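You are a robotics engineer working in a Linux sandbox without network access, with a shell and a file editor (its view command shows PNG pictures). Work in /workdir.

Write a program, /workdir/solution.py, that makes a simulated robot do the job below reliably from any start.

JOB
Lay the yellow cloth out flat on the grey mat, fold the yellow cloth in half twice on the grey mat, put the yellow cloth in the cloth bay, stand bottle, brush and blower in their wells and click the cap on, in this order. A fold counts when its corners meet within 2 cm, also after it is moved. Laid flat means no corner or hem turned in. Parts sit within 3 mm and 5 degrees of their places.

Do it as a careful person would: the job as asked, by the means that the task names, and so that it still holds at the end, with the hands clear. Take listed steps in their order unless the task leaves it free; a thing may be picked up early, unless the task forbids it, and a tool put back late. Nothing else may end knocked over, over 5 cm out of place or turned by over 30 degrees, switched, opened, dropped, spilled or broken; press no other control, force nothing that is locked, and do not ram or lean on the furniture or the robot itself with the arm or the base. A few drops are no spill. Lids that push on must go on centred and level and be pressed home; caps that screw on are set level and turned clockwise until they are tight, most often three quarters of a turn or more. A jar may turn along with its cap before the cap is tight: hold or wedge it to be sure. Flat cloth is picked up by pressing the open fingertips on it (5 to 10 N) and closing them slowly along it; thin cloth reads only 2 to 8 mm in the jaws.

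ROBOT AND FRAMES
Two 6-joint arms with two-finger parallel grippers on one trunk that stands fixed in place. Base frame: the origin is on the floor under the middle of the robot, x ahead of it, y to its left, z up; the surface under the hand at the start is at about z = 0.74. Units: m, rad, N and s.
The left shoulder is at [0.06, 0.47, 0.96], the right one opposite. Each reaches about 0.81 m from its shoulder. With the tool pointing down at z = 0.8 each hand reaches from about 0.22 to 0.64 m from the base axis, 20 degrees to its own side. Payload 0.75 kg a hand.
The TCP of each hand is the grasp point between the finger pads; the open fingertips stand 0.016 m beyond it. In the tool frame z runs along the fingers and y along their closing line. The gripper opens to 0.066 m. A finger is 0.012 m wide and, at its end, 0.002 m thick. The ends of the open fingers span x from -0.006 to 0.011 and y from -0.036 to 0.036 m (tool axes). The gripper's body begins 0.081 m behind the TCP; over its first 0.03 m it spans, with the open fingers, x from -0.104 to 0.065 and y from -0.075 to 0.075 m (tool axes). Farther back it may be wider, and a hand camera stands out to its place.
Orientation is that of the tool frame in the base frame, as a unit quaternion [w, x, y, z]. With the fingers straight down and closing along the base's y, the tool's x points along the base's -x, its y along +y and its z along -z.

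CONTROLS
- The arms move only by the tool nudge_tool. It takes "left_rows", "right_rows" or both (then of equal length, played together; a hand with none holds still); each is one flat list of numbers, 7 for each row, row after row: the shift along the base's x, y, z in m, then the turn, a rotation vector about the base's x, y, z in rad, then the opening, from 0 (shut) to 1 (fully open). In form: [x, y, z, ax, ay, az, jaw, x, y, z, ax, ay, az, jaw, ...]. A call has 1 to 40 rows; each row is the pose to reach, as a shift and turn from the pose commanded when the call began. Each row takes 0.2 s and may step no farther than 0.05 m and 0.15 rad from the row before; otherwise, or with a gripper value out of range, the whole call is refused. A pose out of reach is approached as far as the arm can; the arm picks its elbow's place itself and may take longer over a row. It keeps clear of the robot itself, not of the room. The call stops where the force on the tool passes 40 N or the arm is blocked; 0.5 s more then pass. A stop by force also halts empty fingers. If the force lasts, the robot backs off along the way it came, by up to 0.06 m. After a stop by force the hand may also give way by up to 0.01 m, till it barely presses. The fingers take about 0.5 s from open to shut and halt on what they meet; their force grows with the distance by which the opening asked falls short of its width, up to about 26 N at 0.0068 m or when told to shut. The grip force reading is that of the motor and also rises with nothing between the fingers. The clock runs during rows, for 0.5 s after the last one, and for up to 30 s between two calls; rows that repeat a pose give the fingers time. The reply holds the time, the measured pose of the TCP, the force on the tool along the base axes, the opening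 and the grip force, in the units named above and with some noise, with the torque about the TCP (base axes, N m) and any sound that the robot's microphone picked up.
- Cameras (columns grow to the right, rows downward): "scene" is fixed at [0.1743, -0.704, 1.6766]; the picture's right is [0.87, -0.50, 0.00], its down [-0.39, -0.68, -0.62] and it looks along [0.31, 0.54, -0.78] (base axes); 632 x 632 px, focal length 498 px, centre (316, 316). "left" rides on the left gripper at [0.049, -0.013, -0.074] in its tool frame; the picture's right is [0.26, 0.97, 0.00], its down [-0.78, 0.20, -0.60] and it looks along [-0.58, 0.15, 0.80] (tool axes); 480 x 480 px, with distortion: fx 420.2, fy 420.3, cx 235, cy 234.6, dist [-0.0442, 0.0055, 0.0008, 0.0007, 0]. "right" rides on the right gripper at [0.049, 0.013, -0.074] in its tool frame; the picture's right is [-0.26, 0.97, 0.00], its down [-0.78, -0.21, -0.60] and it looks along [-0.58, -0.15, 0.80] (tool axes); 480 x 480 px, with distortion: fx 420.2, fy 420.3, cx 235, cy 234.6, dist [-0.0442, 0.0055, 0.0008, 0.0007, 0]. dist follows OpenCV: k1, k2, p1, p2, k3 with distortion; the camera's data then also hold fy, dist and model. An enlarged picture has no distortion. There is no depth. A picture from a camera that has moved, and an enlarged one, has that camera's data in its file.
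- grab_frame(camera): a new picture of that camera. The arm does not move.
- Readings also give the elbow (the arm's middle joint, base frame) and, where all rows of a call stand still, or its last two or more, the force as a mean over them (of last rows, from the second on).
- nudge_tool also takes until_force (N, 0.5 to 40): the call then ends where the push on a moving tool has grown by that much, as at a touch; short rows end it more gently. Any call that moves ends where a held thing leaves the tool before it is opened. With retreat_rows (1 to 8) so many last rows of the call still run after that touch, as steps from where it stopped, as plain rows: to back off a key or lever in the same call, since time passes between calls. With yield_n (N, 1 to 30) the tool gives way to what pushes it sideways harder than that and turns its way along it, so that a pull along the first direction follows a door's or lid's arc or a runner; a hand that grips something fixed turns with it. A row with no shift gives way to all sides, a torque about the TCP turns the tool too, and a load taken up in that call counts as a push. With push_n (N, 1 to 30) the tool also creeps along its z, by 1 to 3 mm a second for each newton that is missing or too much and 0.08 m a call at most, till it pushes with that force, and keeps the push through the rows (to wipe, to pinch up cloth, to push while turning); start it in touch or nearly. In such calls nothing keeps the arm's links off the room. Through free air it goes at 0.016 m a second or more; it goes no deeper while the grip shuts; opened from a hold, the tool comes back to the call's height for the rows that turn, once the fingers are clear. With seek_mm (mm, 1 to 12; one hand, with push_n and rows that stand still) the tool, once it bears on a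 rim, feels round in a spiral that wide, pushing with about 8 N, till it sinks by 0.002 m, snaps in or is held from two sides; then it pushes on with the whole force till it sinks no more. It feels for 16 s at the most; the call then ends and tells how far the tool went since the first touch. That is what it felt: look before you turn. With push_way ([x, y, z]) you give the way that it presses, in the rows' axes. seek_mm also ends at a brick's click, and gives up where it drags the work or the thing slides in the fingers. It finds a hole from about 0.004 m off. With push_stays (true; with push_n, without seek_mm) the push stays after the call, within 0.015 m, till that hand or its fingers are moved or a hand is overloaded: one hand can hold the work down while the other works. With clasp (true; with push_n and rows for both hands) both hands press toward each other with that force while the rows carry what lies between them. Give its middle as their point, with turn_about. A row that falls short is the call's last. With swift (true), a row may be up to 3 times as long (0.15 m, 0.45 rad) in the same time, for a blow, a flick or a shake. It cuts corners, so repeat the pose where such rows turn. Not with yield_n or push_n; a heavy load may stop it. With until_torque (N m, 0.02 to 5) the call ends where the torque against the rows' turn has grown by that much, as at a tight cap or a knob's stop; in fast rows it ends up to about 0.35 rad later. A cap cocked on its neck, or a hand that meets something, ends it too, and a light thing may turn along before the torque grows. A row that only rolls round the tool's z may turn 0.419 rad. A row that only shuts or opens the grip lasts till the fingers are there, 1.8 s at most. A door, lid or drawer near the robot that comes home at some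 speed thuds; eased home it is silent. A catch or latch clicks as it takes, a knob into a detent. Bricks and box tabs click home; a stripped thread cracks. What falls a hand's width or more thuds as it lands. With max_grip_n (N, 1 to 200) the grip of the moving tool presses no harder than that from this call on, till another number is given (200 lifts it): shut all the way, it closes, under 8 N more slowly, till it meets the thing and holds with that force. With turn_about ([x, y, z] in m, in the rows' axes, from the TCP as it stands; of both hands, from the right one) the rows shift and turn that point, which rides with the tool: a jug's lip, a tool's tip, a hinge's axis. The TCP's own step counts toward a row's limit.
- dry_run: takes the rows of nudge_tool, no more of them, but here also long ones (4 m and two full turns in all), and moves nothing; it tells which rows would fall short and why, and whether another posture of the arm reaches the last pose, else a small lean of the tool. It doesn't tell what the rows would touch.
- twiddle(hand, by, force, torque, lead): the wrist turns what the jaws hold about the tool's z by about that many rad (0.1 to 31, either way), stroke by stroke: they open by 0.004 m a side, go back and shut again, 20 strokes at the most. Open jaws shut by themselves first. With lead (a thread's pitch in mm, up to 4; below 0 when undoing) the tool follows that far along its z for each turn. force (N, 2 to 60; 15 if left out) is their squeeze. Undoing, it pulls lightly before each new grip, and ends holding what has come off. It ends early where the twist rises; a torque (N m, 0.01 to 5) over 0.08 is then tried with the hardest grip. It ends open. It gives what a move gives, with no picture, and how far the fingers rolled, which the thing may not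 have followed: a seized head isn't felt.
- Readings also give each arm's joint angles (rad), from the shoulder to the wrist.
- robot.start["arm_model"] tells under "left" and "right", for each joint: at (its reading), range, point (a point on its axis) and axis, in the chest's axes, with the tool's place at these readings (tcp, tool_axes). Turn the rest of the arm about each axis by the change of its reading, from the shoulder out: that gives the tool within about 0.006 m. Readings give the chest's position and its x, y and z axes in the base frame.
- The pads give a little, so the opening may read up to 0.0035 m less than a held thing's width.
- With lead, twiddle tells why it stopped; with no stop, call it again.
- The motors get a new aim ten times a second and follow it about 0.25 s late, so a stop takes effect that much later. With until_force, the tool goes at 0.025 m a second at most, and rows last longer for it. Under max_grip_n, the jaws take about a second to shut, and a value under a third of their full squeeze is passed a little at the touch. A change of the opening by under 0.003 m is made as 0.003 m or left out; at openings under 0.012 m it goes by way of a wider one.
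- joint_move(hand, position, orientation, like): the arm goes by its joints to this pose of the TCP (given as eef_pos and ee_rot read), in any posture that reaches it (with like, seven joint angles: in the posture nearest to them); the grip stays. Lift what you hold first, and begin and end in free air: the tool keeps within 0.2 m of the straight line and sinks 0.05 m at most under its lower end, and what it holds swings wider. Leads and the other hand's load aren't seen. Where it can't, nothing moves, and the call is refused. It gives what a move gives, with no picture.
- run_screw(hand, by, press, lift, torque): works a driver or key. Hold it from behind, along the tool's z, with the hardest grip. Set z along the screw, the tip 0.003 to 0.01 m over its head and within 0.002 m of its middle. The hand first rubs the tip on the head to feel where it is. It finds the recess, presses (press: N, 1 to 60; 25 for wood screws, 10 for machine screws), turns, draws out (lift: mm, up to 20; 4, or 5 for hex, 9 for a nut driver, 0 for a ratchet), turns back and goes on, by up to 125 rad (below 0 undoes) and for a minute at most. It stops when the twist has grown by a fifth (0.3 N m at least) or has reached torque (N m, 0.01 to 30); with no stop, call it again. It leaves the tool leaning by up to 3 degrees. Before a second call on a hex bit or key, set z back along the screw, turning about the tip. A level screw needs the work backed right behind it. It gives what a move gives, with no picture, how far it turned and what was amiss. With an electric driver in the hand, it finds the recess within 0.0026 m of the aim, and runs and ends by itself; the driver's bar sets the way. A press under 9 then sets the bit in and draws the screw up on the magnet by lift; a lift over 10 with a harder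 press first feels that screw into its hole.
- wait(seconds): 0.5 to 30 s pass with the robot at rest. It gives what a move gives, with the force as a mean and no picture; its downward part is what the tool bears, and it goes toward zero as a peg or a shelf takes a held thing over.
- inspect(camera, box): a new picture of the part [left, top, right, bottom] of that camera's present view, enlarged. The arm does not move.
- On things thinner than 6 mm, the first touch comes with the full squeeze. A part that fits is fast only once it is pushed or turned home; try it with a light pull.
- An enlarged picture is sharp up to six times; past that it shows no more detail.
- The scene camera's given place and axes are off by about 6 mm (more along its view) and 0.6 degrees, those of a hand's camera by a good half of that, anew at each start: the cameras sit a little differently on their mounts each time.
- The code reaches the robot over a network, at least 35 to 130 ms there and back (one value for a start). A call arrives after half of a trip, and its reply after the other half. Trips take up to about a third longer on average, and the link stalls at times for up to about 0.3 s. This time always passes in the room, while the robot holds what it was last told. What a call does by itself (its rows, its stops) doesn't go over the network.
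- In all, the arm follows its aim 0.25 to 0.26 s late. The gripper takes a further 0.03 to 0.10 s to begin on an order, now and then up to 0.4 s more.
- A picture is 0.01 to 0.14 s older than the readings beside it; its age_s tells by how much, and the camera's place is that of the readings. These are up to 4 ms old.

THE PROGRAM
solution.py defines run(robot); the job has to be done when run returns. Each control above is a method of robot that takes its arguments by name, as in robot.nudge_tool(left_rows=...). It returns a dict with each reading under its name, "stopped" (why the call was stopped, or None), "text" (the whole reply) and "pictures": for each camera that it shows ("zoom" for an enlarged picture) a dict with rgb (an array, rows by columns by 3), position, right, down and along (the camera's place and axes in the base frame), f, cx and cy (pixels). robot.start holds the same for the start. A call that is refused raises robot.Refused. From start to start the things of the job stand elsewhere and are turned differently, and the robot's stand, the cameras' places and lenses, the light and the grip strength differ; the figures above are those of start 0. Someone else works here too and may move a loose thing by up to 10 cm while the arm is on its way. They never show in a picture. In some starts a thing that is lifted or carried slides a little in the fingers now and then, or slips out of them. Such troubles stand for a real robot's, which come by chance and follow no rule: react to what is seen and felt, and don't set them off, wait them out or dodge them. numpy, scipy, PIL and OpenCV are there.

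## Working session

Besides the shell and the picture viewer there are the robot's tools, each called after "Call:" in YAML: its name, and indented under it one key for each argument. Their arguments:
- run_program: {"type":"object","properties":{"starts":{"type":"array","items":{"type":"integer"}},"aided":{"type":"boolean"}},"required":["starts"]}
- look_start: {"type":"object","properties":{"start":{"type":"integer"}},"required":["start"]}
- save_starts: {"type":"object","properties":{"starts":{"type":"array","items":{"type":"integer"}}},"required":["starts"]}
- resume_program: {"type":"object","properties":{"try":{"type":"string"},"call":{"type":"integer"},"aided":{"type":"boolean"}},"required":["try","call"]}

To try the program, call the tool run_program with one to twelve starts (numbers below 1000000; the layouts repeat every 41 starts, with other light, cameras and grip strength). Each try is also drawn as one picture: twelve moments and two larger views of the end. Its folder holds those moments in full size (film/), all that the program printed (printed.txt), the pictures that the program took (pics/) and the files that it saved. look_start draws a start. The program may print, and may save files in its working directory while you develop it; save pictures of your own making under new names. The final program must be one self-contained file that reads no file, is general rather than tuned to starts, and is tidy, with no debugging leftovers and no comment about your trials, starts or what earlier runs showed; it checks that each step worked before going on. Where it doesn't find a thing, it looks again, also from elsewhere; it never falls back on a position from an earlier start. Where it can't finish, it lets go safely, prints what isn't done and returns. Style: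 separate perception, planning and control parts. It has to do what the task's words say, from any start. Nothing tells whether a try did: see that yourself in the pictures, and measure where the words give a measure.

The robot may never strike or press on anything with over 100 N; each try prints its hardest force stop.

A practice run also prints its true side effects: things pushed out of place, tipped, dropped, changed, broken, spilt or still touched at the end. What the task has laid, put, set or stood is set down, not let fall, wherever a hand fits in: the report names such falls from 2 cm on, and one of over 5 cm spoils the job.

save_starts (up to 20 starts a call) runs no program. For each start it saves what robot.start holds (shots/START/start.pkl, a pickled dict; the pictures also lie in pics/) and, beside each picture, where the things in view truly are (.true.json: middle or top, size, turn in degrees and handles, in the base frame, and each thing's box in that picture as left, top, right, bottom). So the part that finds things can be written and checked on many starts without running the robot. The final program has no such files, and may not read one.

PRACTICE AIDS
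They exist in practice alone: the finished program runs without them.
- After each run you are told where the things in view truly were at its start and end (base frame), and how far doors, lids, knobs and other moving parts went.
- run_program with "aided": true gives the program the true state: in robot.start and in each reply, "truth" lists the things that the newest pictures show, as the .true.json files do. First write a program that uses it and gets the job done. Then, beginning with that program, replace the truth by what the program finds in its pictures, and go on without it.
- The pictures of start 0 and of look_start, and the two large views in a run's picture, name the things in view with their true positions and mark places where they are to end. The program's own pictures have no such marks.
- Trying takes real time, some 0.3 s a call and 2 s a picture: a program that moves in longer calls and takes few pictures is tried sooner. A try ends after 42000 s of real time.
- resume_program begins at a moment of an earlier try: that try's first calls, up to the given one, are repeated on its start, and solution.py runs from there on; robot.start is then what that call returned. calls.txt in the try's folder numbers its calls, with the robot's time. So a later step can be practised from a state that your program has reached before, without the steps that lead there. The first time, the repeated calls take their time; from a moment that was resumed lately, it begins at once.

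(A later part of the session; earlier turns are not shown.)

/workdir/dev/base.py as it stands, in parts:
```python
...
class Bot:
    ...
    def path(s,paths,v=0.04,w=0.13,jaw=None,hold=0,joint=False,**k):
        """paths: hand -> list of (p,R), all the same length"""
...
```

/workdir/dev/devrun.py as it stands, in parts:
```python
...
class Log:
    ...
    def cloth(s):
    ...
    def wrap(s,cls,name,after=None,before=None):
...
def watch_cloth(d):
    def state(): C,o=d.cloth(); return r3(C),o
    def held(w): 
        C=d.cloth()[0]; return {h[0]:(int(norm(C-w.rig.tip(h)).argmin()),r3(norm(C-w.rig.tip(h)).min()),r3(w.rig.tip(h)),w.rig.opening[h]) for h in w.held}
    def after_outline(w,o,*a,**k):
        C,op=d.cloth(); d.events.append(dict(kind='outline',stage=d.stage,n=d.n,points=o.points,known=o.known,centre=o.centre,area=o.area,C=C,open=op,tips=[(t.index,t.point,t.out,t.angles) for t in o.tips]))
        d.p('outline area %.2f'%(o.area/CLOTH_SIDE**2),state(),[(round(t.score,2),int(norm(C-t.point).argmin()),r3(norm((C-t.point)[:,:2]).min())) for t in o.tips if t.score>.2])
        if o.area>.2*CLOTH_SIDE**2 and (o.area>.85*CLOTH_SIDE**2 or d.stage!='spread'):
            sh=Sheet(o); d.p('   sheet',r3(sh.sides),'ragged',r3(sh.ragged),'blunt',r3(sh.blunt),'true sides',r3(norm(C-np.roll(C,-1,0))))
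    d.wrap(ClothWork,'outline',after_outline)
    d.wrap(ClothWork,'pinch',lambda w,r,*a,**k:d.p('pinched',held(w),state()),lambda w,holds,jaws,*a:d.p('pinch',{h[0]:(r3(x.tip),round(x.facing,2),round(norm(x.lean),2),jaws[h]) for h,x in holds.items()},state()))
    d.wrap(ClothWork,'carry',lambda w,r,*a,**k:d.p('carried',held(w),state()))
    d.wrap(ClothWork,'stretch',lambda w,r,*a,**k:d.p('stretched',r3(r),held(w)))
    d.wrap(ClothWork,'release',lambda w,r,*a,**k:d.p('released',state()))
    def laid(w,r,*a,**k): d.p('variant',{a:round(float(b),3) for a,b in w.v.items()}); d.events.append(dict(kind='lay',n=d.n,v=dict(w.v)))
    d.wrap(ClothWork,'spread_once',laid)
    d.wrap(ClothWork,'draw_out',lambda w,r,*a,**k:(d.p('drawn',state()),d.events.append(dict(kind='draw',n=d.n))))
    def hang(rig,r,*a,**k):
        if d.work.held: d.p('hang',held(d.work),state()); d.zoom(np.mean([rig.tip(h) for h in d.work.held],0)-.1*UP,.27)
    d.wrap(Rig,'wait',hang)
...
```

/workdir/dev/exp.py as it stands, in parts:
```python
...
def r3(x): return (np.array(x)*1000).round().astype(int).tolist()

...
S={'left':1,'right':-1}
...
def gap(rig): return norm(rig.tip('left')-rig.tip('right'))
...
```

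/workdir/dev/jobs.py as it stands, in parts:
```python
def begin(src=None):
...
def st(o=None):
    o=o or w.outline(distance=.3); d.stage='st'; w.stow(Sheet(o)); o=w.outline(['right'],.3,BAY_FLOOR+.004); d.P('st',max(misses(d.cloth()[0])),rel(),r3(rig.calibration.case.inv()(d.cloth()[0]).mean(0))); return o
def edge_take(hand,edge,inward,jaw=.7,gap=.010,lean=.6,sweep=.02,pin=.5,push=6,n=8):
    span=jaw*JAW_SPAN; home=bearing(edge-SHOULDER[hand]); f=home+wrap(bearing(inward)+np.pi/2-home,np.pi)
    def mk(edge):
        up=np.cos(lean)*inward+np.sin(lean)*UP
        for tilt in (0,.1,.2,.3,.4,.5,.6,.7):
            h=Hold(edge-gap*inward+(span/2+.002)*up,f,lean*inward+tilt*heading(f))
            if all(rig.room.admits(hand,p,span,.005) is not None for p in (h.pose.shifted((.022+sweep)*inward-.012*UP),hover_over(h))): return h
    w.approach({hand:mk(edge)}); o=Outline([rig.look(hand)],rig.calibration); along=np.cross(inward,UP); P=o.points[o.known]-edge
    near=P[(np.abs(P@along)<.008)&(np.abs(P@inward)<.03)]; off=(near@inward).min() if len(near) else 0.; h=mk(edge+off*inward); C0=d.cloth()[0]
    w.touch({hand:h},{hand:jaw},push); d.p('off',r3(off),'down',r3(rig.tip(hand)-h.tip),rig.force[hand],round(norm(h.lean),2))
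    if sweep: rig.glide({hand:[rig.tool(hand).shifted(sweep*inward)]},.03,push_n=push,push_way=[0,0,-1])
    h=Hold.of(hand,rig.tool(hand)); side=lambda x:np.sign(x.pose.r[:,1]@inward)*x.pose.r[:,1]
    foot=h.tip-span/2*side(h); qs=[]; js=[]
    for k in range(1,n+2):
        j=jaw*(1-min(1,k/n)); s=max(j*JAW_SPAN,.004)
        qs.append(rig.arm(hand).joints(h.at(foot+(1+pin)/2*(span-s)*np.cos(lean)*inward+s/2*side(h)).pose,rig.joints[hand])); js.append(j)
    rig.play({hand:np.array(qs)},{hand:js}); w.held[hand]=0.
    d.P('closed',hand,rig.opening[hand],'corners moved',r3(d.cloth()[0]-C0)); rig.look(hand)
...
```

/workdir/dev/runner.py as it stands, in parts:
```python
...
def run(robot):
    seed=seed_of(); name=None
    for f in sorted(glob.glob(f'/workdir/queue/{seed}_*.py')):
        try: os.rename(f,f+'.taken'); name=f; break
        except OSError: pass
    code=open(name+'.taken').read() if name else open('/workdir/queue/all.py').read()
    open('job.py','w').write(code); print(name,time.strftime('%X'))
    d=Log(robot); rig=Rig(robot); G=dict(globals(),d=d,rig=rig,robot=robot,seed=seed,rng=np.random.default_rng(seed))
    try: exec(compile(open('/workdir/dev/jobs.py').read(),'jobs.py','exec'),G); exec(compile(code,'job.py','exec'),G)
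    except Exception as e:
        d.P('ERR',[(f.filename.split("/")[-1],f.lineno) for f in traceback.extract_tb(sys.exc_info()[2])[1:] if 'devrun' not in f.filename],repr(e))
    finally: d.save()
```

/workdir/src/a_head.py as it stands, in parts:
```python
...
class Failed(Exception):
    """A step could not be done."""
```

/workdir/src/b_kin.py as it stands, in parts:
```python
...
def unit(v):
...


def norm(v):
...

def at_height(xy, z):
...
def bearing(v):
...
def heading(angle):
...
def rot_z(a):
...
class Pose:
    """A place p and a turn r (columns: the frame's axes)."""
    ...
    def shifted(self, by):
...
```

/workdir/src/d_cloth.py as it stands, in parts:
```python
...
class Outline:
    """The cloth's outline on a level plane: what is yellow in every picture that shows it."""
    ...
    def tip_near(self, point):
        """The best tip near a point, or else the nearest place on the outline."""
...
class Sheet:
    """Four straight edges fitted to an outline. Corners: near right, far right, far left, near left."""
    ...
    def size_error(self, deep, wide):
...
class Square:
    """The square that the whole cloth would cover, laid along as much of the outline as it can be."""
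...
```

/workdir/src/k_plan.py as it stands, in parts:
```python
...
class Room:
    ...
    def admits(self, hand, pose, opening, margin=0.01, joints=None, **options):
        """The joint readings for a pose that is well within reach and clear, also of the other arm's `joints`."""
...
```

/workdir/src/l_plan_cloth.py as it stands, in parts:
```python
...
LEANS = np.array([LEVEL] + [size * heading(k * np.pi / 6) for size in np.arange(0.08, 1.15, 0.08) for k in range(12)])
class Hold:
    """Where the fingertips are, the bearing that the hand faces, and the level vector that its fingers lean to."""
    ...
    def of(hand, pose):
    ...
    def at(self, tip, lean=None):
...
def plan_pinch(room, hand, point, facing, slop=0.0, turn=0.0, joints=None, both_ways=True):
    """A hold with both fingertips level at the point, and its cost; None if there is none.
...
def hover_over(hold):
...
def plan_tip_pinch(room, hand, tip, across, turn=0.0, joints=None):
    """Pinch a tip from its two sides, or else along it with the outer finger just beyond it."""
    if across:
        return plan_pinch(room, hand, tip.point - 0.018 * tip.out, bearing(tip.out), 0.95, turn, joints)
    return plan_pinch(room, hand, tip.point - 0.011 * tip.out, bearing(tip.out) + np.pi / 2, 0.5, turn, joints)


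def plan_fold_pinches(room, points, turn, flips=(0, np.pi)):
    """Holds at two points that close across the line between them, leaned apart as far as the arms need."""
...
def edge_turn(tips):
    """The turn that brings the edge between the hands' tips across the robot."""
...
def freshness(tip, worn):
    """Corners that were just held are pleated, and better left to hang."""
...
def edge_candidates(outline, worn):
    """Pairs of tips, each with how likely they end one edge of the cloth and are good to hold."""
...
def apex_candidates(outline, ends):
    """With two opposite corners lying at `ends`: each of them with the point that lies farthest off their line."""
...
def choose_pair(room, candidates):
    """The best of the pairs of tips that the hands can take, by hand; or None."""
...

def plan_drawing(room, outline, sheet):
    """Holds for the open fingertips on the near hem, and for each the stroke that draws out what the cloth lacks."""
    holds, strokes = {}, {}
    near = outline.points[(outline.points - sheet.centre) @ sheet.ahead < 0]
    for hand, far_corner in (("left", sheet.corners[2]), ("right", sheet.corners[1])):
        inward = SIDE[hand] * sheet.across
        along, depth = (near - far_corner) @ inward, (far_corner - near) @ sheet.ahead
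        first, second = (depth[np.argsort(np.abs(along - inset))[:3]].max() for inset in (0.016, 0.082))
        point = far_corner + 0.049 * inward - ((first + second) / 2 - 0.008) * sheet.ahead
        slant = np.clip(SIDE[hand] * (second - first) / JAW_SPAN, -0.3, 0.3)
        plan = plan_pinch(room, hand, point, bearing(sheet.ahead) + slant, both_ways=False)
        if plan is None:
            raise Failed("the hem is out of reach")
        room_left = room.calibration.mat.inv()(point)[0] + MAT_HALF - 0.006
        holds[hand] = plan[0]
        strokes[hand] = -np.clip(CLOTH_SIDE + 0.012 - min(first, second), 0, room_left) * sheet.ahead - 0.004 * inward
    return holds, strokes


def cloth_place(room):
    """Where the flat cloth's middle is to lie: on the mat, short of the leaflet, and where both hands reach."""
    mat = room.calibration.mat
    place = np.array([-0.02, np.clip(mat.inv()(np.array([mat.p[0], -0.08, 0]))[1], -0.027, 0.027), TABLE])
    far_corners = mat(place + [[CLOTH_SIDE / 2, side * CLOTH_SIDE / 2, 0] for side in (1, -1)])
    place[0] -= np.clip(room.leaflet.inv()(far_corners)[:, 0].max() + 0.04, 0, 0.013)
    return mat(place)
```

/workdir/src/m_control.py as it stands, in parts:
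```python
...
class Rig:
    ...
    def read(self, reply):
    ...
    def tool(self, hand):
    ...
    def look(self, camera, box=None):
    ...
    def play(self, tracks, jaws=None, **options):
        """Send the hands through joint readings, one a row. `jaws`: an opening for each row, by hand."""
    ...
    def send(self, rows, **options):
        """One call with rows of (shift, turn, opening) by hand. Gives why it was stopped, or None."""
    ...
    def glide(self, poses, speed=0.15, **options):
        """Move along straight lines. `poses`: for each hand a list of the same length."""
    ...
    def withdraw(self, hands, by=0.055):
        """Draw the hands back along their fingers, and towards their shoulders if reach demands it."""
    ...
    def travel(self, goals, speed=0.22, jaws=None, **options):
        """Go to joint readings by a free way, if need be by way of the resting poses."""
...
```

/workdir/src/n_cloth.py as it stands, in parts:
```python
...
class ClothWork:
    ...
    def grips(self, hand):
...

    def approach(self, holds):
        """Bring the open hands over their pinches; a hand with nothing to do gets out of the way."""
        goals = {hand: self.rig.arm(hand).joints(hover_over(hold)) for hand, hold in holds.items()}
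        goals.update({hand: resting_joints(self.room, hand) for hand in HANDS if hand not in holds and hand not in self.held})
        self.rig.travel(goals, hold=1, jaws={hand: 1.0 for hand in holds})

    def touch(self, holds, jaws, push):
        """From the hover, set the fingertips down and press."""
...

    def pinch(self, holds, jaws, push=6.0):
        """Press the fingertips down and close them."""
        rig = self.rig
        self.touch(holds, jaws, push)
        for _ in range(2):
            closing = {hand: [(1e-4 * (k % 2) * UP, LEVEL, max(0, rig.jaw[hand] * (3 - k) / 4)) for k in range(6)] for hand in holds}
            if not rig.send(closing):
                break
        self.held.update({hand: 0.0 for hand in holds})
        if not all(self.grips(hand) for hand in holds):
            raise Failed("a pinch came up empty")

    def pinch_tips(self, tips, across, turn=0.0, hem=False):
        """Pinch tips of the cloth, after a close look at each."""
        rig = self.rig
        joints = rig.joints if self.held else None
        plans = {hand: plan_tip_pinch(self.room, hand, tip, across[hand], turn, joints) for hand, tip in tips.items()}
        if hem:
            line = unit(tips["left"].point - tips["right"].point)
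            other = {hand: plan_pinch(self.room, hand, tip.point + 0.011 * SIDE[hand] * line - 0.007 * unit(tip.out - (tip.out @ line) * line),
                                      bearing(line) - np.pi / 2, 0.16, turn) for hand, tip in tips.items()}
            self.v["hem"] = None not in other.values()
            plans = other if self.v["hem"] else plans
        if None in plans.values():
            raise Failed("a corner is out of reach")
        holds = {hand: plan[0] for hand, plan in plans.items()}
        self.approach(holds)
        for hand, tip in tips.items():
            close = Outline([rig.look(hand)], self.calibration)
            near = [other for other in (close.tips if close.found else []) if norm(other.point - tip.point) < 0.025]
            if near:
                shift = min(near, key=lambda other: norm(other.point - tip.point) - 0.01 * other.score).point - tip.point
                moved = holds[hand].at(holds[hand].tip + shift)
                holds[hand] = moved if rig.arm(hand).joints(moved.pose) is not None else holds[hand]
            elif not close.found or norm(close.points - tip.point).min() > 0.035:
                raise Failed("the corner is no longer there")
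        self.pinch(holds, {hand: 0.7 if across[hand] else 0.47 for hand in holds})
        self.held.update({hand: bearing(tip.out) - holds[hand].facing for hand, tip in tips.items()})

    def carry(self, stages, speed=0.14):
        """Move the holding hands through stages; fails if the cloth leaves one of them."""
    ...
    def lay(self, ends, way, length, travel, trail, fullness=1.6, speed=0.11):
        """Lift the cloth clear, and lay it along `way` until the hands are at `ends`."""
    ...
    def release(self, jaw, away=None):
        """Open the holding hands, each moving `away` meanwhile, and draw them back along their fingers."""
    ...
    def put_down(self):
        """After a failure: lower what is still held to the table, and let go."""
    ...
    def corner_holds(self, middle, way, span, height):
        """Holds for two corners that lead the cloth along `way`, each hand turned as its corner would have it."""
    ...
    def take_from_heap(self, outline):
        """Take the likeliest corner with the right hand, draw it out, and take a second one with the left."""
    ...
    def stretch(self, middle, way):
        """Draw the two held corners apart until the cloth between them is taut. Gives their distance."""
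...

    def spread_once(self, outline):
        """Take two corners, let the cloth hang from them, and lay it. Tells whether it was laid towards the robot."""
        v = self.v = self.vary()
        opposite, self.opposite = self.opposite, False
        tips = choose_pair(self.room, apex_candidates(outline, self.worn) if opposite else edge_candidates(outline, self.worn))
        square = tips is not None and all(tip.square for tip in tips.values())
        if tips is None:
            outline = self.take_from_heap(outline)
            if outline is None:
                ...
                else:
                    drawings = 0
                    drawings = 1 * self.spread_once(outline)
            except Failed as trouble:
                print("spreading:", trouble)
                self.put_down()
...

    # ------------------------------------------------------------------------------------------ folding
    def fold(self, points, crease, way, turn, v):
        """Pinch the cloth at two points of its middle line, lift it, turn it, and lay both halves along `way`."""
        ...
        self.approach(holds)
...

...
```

```bash
cd /workdir; cp -r src /tmp/src_before_smooth; python - <<'E'
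import re
p='src/l_plan_cloth.py'; s=open(p).read()
s=s.replace("return plan_pinch(room, hand, tip.point - 0.011 * tip.out,","return plan_pinch(room, hand, tip.point - 0.013 * tip.out,")
a=s.index('def plan_drawing'); b=s.index('def cloth_place')
s=s[:a]+'''def side_candidates(outline, square, worn):
    """The ends of each side of a cloth that lies about square, with how good they are to hold."""
    tips = [outline.tip_near(outline.points[norm(outline.points - corner).argmin()]) for corner in square.corners]
    worth = [np.exp(-norm(tip.point - corner) / 0.05) * freshness(tip, worn) for tip, corner in zip(tips, square.corners)]
    return [(worth[k - 1] * worth[k], tips[k - 1], tips[k]) for k in range(4)]


def plan_stroke(room, hand, start, end, joints=None):
    """Holds for the shut fingertips at both ends of a stroke, which is shortened if it must be; or None."""
    way, home = unit(end - start), bearing(start - SHOULDER[hand])
    facing = home + wrap(bearing(way) + np.pi / 2 - home, np.pi)
    for late, early in sorted(product((0, 0.02, 0.05), (0, 0.008, 0.016, 0.03)), key=lambda cuts: cuts[0] + 4 * cuts[1]):
        if late + early < norm(end - start) - 0.01:
            for lean in LEANS[norm(LEANS) < 1.0]:
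                first, last = Hold(start + late * way, facing, lean), Hold(end - early * way, facing, lean)
                if all(room.admits(hand, pose, 0.0, 0.005, joints) is not None
                       for hold in (last, first) for pose in (hold.pose, hover_over(hold))):
                    return first, last
    return None


def plan_pin(room, hand, point):
    """A hold that presses both open fingertips on a point, with the wrist drawn back towards the shoulder."""
    facing = bearing(point - SHOULDER[hand])
    for tilt in np.arange(0.55, 1.0, 0.1):
        hold = Hold(point, facing, tilt * heading(facing))
        if all(room.admits(hand, pose, JAW_SPAN, 0.008) is not None for pose in (hold.pose, hover_over(hold))):
            return hold
    raise Failed("the cloth's middle is out of reach")


def smoothing_strokes(outline, square, place, draw):
    """Strokes that end just beyond a place on the square's rim.

    The first begins on the hem and draws a pleat out; the second begins farther in and turns a flap or a curl out."""
    goal, lack = square.rim[place], square.lack[place]
    out = unit(goal - square.pose.p)
    hem = outline.points[norm(outline.points - goal).argmin()]
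    strokes = [(hem - 0.014 * out, goal + 0.012 * out)] if draw else []
    return strokes + [(goal - np.clip(0.025 + (0 if draw else 2 * lack), 0.06, norm(goal - square.pose.p) - 0.07) * out, goal + 0.012 * out)]


def plan_edge_pinch(room, hand, edge, inward, opening):
    """A hold with one fingertip on the table before a thick edge, and the other on top of the cloth."""
    home = bearing(edge - SHOULDER[hand])
    facing = home + wrap(bearing(inward) + np.pi / 2 - home, np.pi)
    for tilt in np.arange(0, 0.7, 0.1):
        hold = Hold(edge + (opening / 2 - 0.008) * inward + 0.003 * UP, facing, (0.02 + 0.006 / opening) * inward + tilt * heading(facing))
        if all(room.admits(hand, pose, opening, 0.005) is not None for pose in (hold.pose.shifted(0.03 * inward), hover_over(hold), hold.pose)):
            return hold
    raise Failed("the cloth's edge is out of reach")


'''+s[b:]
a=s.index('def cloth_place')
s=s[:a]+'''def cloth_place(room):
    """Where the flat cloth's middle is to lie: on the mat, short of the leaflet, and where both hands reach."""
    mat = room.calibration.mat
    place = np.array([-0.01, np.clip(mat.inv()(np.array([mat.p[0], -0.08, 0]))[1], -0.024, 0.024), TABLE])
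    far_corners = mat(place + [[CLOTH_SIDE / 2, side * CLOTH_SIDE / 2, 0] for side in (1, -1)])
    place[0] -= np.clip(room.leaflet.inv()(far_corners)[:, 0].max() + 0.035, 0, 0.022)
    return mat(place)
'''
open(p,'w').write(s)

p='src/n_cloth.py'; s=open(p).read()
s=s.replace('''    def approach(self, holds):
        """Bring the open hands over their pinches; a hand with nothing to do gets out of the way."""''','''    def approach(self, holds, jaws=None):
        """Bring the hands over their holds, open unless `jaws` says otherwise; an idle hand gets out of the way."""''')
s=s.replace("self.rig.travel(goals, hold=1, jaws={hand: 1.0 for hand in holds})","self.rig.travel(goals, hold=1, jaws=jaws or {hand: 1.0 for hand in holds})")
a=s.index('    def pinch(self'); b=s.index('        if None in plans.values()')
s=s[:a]+'''    def pinch(self, holds, jaws, push=6.0, rows=4):
        """Press the fingertips down and close them over so many rows."""
        rig = self.rig
        self.touch(holds, jaws, push)
        for _ in range(2):
            closing = {hand: [(1e-4 * (k % 2) * UP, LEVEL, max(0, rig.jaw[hand] * (1 - (k + 1) / rows))) for k in range(rows + 2)]
                       for hand in holds}
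            if not rig.send(closing):
                break
        self.held.update({hand: 0.0 for hand in holds})

    def pinch_tips(self, tips, across, turn=0.0):
        """Pinch tips of the cloth, after a close look at each; a pinch that comes up empty is tried wider."""
        rig = self.rig
        joints = rig.joints if self.held else None
        plans = {hand: plan_tip_pinch(self.room, hand, tip, across[hand], turn, joints) for hand, tip in tips.items()}
'''+s[b:]
s=s.replace('''        self.pinch(holds, {hand: 0.7 if across[hand] else 0.47 for hand in holds})
''','''        self.pinch(holds, {hand: 0.7 if across[hand] else 0.55 for hand in holds})
        again = {hand: hold.at(hold.tip - 0.011 * tips[hand].out) for hand, hold in holds.items() if not self.grips(hand)}
        if again:
            rig.withdraw(again, 0.02)
            self.pinch(again, {hand: 0.8 for hand in again}, 8.0)
        if not all(self.grips(hand) for hand in holds):
            raise Failed("a pinch came up empty")
''')
a=s.index('    def spread_once'); b=s.index('    # ------------------------------------------------------------------------------------------ folding')
s=s[:a]+'''    def spread_once(self, outline, square):
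        """Take two corners, let the cloth hang from them, and lay it towards the robot."""
        if square is not None:
            candidates = side_candidates(outline, square, self.worn)
        else:
            candidates = apex_candidates(outline, self.worn) if self.opposite else edge_candidates(outline, self.worn)
        tips, self.opposite = choose_pair(self.room, candidates), False
        if tips is None:
            outline = self.take_from_heap(outline)
            if outline is None:
                return
        else:
            self.pinch_tips(tips, {hand: not tip.square for hand, tip in tips.items()}, edge_turn(tips))
        left, right = (self.rig.tip(hand) for hand in HANDS)
        way = AHEAD * (1 if np.cross(left - right, outline.centre - right)[2] > 0 else -1)
        middle = cloth_place(self.room)
        if square is not None and tips is not None:
            span = 0.305 - sum(0.009 if tip.square else 0.022 for tip in tips.values())
        else:
            span = self.stretch(np.array([middle[0], -0.02, 0]), way) - 0.008
            if span > 0.33:
                self.carry([self.corner_holds(np.array([middle[0], -0.02, 0]) + 0.04 * way, way, span, 0.012)])
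                self.worn, self.opposite = [self.rig.tip(hand) - 0.015 * SIDE[hand] * LEFTWARD for hand in HANDS], True
                self.release(0.6)
                return
        if way[0] > 0:
            self.held = {hand: out + np.pi for hand, out in self.held.items()}
        self.v = dict(flip=way[0] > 0, span=span, **{hand[0]: tips is not None and tips[hand].square for hand in HANDS})
        ends = self.corner_holds(middle - (CLOTH_SIDE / 2 - 0.035) * AHEAD, -AHEAD, span - 0.006, 0.006)
        self.lay(ends, -AHEAD, 0.285, 0.315, 0.3, speed=0.17)
        self.worn = [end.tip + 0.01 * unit(-AHEAD - SIDE[hand] * LEFTWARD) for hand, end in ends.items()]
        self.release(0.5)
        self.middle = middle

    def shift(self, square, outline):
        """Press the fingertips beside the two leading corners, and draw the cloth to its place."""
        rig = self.rig
        goal = Pose(cloth_place(self.room), self.calibration.mat.r) @ square.pose.inv()
        leading = (2, 1) if goal(square.pose.p)[0] > square.pose.p[0] - 0.01 else (3, 0)
        strokes = {}
        for hand, corner in zip(HANDS, square.corners[list(leading)]):
            start = outline.points[norm(outline.points - corner).argmin()] + 0.035 * unit(square.pose.p - corner)
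            strokes[hand] = plan_stroke(self.room, hand, start, goal(start) + 0.012 * unit(goal(start) - start) * (norm(goal(start) - start) < 0.012))
        if None in strokes.values():
            raise Failed("the cloth's corners are out of reach")
        self.approach({hand: stroke[0] for hand, stroke in strokes.items()}, {hand: 0.0 for hand in HANDS})
        self.stroke(strokes, 5.0)
        self.worn = [goal(point) for point in self.worn]

    def stroke(self, strokes, push):
        """From the hover, press the shut fingertips down and slide them along."""
        rig = self.rig
        self.touch({hand: first for hand, (first, _) in strokes.items()}, {hand: 0.0 for hand in strokes}, push)
        rig.glide({hand: [last.at(at_height(last.tip, rig.tip(hand)[2])).pose] for hand, (_, last) in strokes.items()},
                  0.05, push_n=push, push_way=[0, 0, -1])
        rig.glide({hand: [hover_over(last)] for hand, (_, last) in strokes.items()}, 0.1)

    def smooth(self, outline, square, places):
        """Hold the cloth's middle down with one hand while the other strokes outwards.

        `places`: by place on the square's rim, whether to draw a pleat out there first."""
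        rig = self.rig
        for hand, other in permutations(HANDS):
            lines = [line for place, draw in places.items() if (square.rim[place][1] > square.pose.p[1]) == (hand == "left")
                     for line in smoothing_strokes(outline, square, place, draw)]
            if not lines:
                continue
            pin = plan_pin(self.room, other, square.pose.p + 0.015 * SIDE[hand] * LEFTWARD)
            joints = {**rig.joints, other: rig.arm(other).joints(pin.pose)}
            strokes = [stroke for stroke in (plan_stroke(self.room, hand, *line, joints) for line in lines) if stroke]
            if not strokes:
                continue
            self.approach({other: pin, hand: strokes[0][0]}, {other: 1.0, hand: 0.0})
            self.touch({other: pin}, {other: 1.0}, 14.0)
            for stroke in strokes:
                if stroke is not strokes[0]:
                    rig.glide({hand: [hover_over(stroke[0])]}, 0.2) if rig.tool(hand).gap(stroke[0].pose)[0] < 0.13 else \\
                        rig.travel({hand: rig.arm(hand).joints(hover_over(stroke[0]))})
                self.stroke({hand: stroke}, self.wipe_push)
            rig.withdraw([other])

    def on_mat(self, points, margin=0.0):
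        return np.abs(self.calibration.mat.inv()(points)[:, :2]).max() < MAT_HALF - margin

    def lies_flat(self, outline):
        if outline.area < 0.96 * CLOTH_SIDE ** 2:
            return False
        sheet = Sheet(outline)
        return sheet.size_error(CLOTH_SIDE, CLOTH_SIDE) < 0.014 and sheet.ragged < 0.012 and sheet.blunt.max() < 0.011

    def spread(self):
        """Lay the cloth and smooth it, again and again, until it is flat on the mat. Gives its outline."""
        passes, shifts, lacked = 0, 0, np.inf
        for _ in range(self.rounds):
            outline = self.outline()
            square = Square(outline, AHEAD) if outline.area > 0.62 * CLOTH_SIDE ** 2 else None
            square = square if square is not None and square.support > 0.3 else None
            if passes and self.lies_flat(outline) and self.on_mat(outline.points):
                return outline
            try:
                worth = square is not None and square.support > 0.42 and outline.area > 0.7 * CLOTH_SIDE ** 2
                if worth and not self.on_mat(square.corners, -0.008 if not passes else 0.0) and shifts < 2:
                    shifts += 1
                    self.shift(square, outline)
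                elif worth and passes < 3 and (passes < 2 or square.lack.mean() < 0.75 * lacked):
                    places = {place: square.lack[place] > 0.018 and passes != 1 for place in (48, 32, 0, 16) if not passes or square.lack[place] > 0.009}
                    worst = square.lack.argmax()
                    if passes and square.lack[worst] > 0.01 and 1 < worst % 16 < 15:
                        places[worst] = True
                    passes, lacked = passes + 1, square.lack.mean()
                    self.smooth(outline, square, places)
                else:
                    passes, shifts = 0, 0
                    self.spread_once(outline, square)
            except Failed as trouble:
                print("spreading:", trouble)
                self.put_down()
        raise Failed("the cloth does not lie flat")

'''+s[b:]
a=s.index('    def fold(self')
s=s[:a]+'''    def fold(self, sheet, crease, way, turn, v):
        """Pinch the cloth at the middles of its left and right edges, lift it, turn it, and lay both halves along `way`."""
        near_right, far_right, far_left, near_left = sheet.corners
        edges = {"left": (near_left + far_left) / 2, "right": (near_right + far_right) / 2}
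        points = {hand: edge + SIDE[hand] * inset * sheet.across + v["lead"] * sheet.ahead for (hand, edge), inset in zip(edges.items(), v["inset"])}
        holds = plan_fold_pinches(self.room, points, turn, v["flips"])
        self.approach(holds)
        self.pinch(holds, dict(zip(HANDS, v["jaw"])), v["push"], v["rows"])
        self.rig.glide({hand: [self.rig.tool(hand).shifted(0.012 * UP)] for hand in HANDS}, 0.02, hold=1)
        if not all(self.grips(hand) for hand in holds):
            raise Failed("a pinch came up empty")
        line = points["left"] - points["right"]
        turn += wrap(np.pi / 2 - bearing(line))
        half = rot_z(turn) @ unit(line) * (self.span() + v["wider"]) / 2
        ends = {hand: Hold(at_height(crease - SIDE[hand] * half, TABLE + 0.008), hold.facing + turn, v["keep"] * rot_z(turn) @ hold.lean)
                for hand, hold in holds.items()}
        self.lay(ends, way, 0.16 - v["jaw"][0] * JAW_SPAN / 2, v["travel"], v["trail"], 1.8)
        self.release(0.2, {hand: 0.004 * way for hand in HANDS})
        self.middle = at_height(crease - 0.065 * way, TABLE)

    def fold_first(self, sheet):
        """The strip then points at the robot, with its fold on the right."""
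        mat = self.calibration.mat
        self.fold(sheet, np.array([mat.p[0] - 0.03, -0.135, 0]), -LEFTWARD, np.pi / 2, self.v1)

    def fold_second(self, strip):
        mat, case = self.calibration.mat, self.calibration.case
        if self.v2["rotate"]:
            self.fold(strip, np.array([case.p[0] - 0.01, min(-0.09, mat.p[1] + 0.045), 0]), -LEFTWARD, np.pi / 2, self.v2)
        else:
            self.fold(strip, np.array([case.p[0] - 0.06, min(-0.08, mat.p[1] + 0.06), 0]), -AHEAD, 0.0, self.v2)

    def pinch_edge(self, hand, edge, inward, jaw):
        """Press one fingertip on the cloth and keep it there, while the other pushes the edge against it."""
        rig = self.rig
        self.approach({hand: plan_edge_pinch(self.room, hand, edge, inward, jaw * JAW_SPAN)})
        close = Outline([rig.look(hand)], self.calibration, TABLE + 0.004)
        offsets = close.points[close.known] - edge if close.found else np.zeros((0, 3))
        near = offsets[(np.abs(offsets @ np.cross(inward, UP)) < 0.012) & (np.abs(offsets @ inward) < 0.025)]
        if not len(near):
            raise Failed("the cloth is no longer there")
        self.touch({hand: plan_edge_pinch(self.room, hand, edge + (near @ inward).min() * inward, inward, jaw * JAW_SPAN)}, {hand: jaw}, 8.0)
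        start = Hold.of(hand, rig.tool(hand))
        side = np.sign(start.pose.r[:, 1] @ inward)
        pivot, track, jaws = start.tip + side * jaw * JAW_SPAN / 2 * start.pose.r[:, 1], [], []
        for t in np.minimum(1, np.arange(1, 13) / 10):
            hold = start.at(start.tip, start.lean + 0.2 * t ** 2 * inward)
            jaws.append(jaw * (1 - t))
            hold = hold.at(pivot - side * max(jaws[-1] * JAW_SPAN, 0.006) / 2 * hold.pose.r[:, 1])
            track.append(rig.arm(hand).joints(hold.pose, rig.joints[hand]))
        if any(q is None for q in track):
            raise Failed("the cloth's edge is out of reach")
        rig.play({hand: np.array(track)}, {hand: jaws})
        self.held[hand] = 0.0

    def stow(self, square):
        """Take the folded cloth by its right edge, and draw it over the case's wall into the bay."""
        v, case = self.v3, self.calibration.case
        self.pinch_edge("right", (square.corners[0] + square.corners[1]) / 2, square.across, v["jaw"])
        hold = self.holds()["right"]
        end = Hold(case.p, hold.facing + wrap(bearing(case.r[:, 1]) - bearing(square.across)))
        top, last = CASE_TOP + v["low"], v["jaw"] * JAW_SPAN - 0.102
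        way = ((0.15, top, 0.4), (0.06, top, 0.4), (0.01, CASE_TOP + 0.035, 0.4), (last + 0.015, CASE_TOP + 0.005, 0.4), (last, BAY_FLOOR + 0.012, 0.3))
        self.carry([{"right": hold.at(hold.tip - 0.02 * square.across + 0.03 * UP)}]
                   + [{"right": end.at(case([0, y, z]), lean * case.r[:, 1])} for y, z, lean in way], 0.08)
        self.release(0.35, {"right": -0.008 * case.r[:, 1] + 0.004 * UP})
        self.middle = case([0, 0, TABLE])
'''
open(p,'w').write(s)

p='dev/devrun.py'; s=open(p).read()
a=s.index("    def laid(w,r"); b=s.index("    def hang(rig")
s=s[:a]+'''    def laid(w,r,*a,**k): d.p('variant',{a:round(float(b),3) for a,b in getattr(w,'v',{}).items()}); w.v={}
    d.wrap(ClothWork,'spread_once',laid)
    d.wrap(ClothWork,'shift',lambda w,r,*a,**k:d.p('shifted',state()))
    def sm(w,o,q,places): d.p('smooth',{int(k):(bool(v),r3(q.lack[k])) for k,v in places.items()},'support %.2f'%q.support,r3(q.corners[:,:2]))
    d.wrap(ClothWork,'smooth',None,sm)
    def pre(w,S,push): w.C0=d.cloth()[0]
    def stroked(w,r,S,push):
        C,op=d.cloth()
        for h,(a,b) in S.items():
            k=norm(C-b.tip).argmin(); u=unit(b.tip-a.tip); f=lambda c:r3([(c-b.tip)@u+.012,(c-b.tip)@np.cross(UP,u),c[2]-TABLE])
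            d.p('stroke',h[0],r3(a.tip[:2]),r3(b.tip[:2]),'lean %.1f'%norm(a.lean),'c%d'%k,f(w.C0[k]),'->',f(C[k]),'others',r3(np.delete(norm(C-w.C0),k)),op)
    d.wrap(ClothWork,'stroke',stroked,pre)
    d.wrap(ClothWork,'pinch_edge',lambda w,r,*a,**k:d.p('pinched',held(w),state()),lambda w,*a:d.p('pinch edge',state()))
'''+s[b:]
s=s.replace("lambda w,holds,jaws,*a:d.p('pinch'","lambda w,holds,jaws,*a,**k:d.p('pinch'")
open(p,'w').write(s)

p='dev/jobs.py'; s=open(p).read()
s=s[:s.index('def edge_take')]
a=s.index('    w.v1='); b=s.index('def rel')
s=s[:a]+'''    w.rounds=20; w.wipe_push=3.
    w.v1=dict(flips=(0,np.pi),jaw=(.55,.55),push=6,rows=4,wider=0,keep=0,travel=.175,trail=.45,inset=(.011,.011),lead=0.008)
    w.v2=dict(rotate=0,flips=(0,np.pi),jaw=(1.,1.),push=8,rows=6,wider=0,keep=1,travel=.16,trail=.45,inset=(.02,.012),lead=0.003); w.v3=dict(jaw=.8,low=.05)
'''+s[b:]
open(p,'w').write(s)
E
cat > /tmp/smoke.py <<'E'
import sys; sys.path.insert(0,'/workdir/dev')
from devrun import *
def run(robot):
    d=Log(robot); rig=Rig(robot); G=dict(globals(),d=d,rig=rig,robot=robot,seed=2)
    exec(compile(open('/workdir/dev/jobs.py').read(),'jobs.py','exec'),G)
    exec('''
begin(); m=cloth_place(rig.room); sq=lambda a,b,c=0:[m+[a,.156,0],m+[a,-.156,0],m+[b,-.156,0],m+[b+c,.156,0]]
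robot.poly=sq(.156,-.12); w.middle=m; T=time.time()
def lap(n):
    global T; print(n,round(robot.t),'cpu %.1f'%(time.time()-T)); T=time.time()
o=w.outline(); q=Square(o,AHEAD); lap('look'); w.smooth(o,q,{48:1,32:0,0:1,16:0}); lap('smooth')
robot.poly=sq(.12,-.17); o=w.outline(); q=Square(o,AHEAD); w.shift(q,o); lap('shift')
robot.poly=sq(.156,-.156); o=w.outline(); q=Square(o,AHEAD); w.worn=[q.corners[0],q.corners[3]]; w.spread_once(o,q); lap('relay'); w.fold_first(Sheet(o)); lap('f1')
x=rig.calibration.mat.p[0]-.03
for r in (0,1):
    robot.poly=[[x+.156,-.01,0],[x-.156,-.01,0],[x-.156,-.165,0],[x+.156,-.165,0]]; w.v2['rotate']=r; o=w.outline(distance=.38); w.fold_second(Sheet(o)); lap('f2')
robot.poly=[[x+.1,.02,0],[x-.056,.02,0],[x-.056,-.13,0],[x+.1,-.13,0]]; st(); lap('st')
''',G)
E
cd dev; python mock.py 2,3,7 /tmp/smoke.py; grep -h stroke /tmp/mock_start3/log.txt | cut -c1-60
```

```text
== start 2
look 16 cpu 0.6
[('smoke.py', 6), ('<string>', 6), ('devrun.py', 34), ('n_cloth.py', 275), ('l_plan_cloth.py', 201)] Failed("the cloth's middle is out of reach")
sim 16 calls 15
== start 3
look 15 cpu 0.8
[('smoke.py', 6), ('<string>', 6), ('devrun.py', 34), ('devrun.py', 34), ('n_cloth.py', 275), ('l_plan_cloth.py', 201)] Failed("the cloth's middle is out of reach")
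sim 15 calls 15
== start 7
look 17 cpu 1.0
smooth 97 cpu 0.7
shift 114 cpu 1.4
relay 144 cpu 1.6
f1 171 cpu 0.7
f2 205 cpu 1.2
f2 237 cpu 1.7
[270] st 873 [[2, 305, 7], [5, -484, 2], [-148, -200, 13], [141, 379, 1]] [-12, 427, 746]
st 270 cpu 2.7
sim 270 calls 184
[15 15] stroke l [366, 95] [311, 118] lean 0.0 c1 [-99, -61,
[15 15] stroke l [362, 68] [311, 118] lean 0.1 c1 [-69, -98,
[15 15] stroke l [592, 68] [643, 118] lean 0.6 c2 [-143, 11,
[15 15] stroke r [368, -192] [311, -214] lean 0.1 c1 [-228, 
[15 15] stroke r [362, -163] [311, -214] lean 0.0 c1 [-321, 
[15 15] stroke r [592, -163] [643, -214] lean 0.4 c2 [-234, 
[15 15] stroke l [570, 81] [607, 81] lean 0.6 c2 [-70, -64, 
[15 15] stroke r [571, -177] [607, -177] lean 0.2 c2 [-70, 1
```

```bash
cd /workdir; ls; ls src dev queue runs | head -120; wc -l src/*.py dev/*.py
```

```text
dev
pics
queue
runs
shots
solution.py
src
start0
dev:
__pycache__
base.py
cal_16.pkl
cal_2.pkl
cal_20.pkl
cal_24.pkl
cal_3.pkl
cal_38.pkl
cal_7.pkl
cal_9.pkl
devrun.py
edges.py
exp.py
fits.pkl
jobs.py
lib.py
m1.png
m2.png
mock.py
montage.py
pics.py
runner.py
sheet.py
show.py
summ.py
t_c.py
t_cal.py
t_cloth.py
t_find.py
t_fing.py
t_fit.py
t_geo.py
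t_kin.py
t_kin2.py
t_kin3.py
t_sag.py
t_sq.py
vis.py

queue:
2_a.py.taken

runs:
004_start0
005_start2
005_start24
005_start3
006_start2
006_start24
007_start20
008_start20
009_start3
009_start38
009_start7
009_start9
010_start16
010_start2
010_start24
010_start3
010_start38
010_start7
011_start2
012_start2
013_start2
014_start2
015_start2
016_start2
017_start2
018_start2
019_start10
019_start11
019_start13
019_start16
019_start19
019_start2
019_start24
019_start3
019_start32
019_start36
019_start37
019_start7
020_start10
020_start11
020_start13
020_start16
020_start19
020_start2
020_start24
020_start3
020_start32
020_start36
020_start37
020_start7
021_start2
022_start2
023_start2
024_start2
025_start2
026_start2
027_start2
028_start2

src:
a_head.py
b_kin.py
c_calib.py
d_cloth.py
k_plan.py
l_plan_cloth.py
m_control.py
n_cloth.py
    45 src/a_head.py
   174 src/b_kin.py
   457 src/c_calib.py
   164 src/d_cloth.py
   151 src/k_plan.py
   232 src/l_plan_cloth.py
   201 src/m_control.py
   394 src/n_cloth.py
   103 dev/base.py
   116 dev/devrun.py
    92 dev/edges.py
   191 dev/exp.py
    16 dev/jobs.py
    21 dev/lib.py
    52 dev/mock.py
    16 dev/montage.py
     6 dev/pics.py
    14 dev/runner.py
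    29 dev/sheet.py
     5 dev/show.py
    16 dev/summ.py
    16 dev/t_c.py
    17 dev/t_cal.py
    23 dev/t_cloth.py
    12 dev/t_find.py
    57 dev/t_fing.py
    20 dev/t_fit.py
    43 dev/t_geo.py
    23 dev/t_kin.py
    46 dev/t_kin2.py
    28 dev/t_kin3.py
    23 dev/t_sag.py
    12 dev/t_sq.py
    19 dev/vis.py
  2834 total
```

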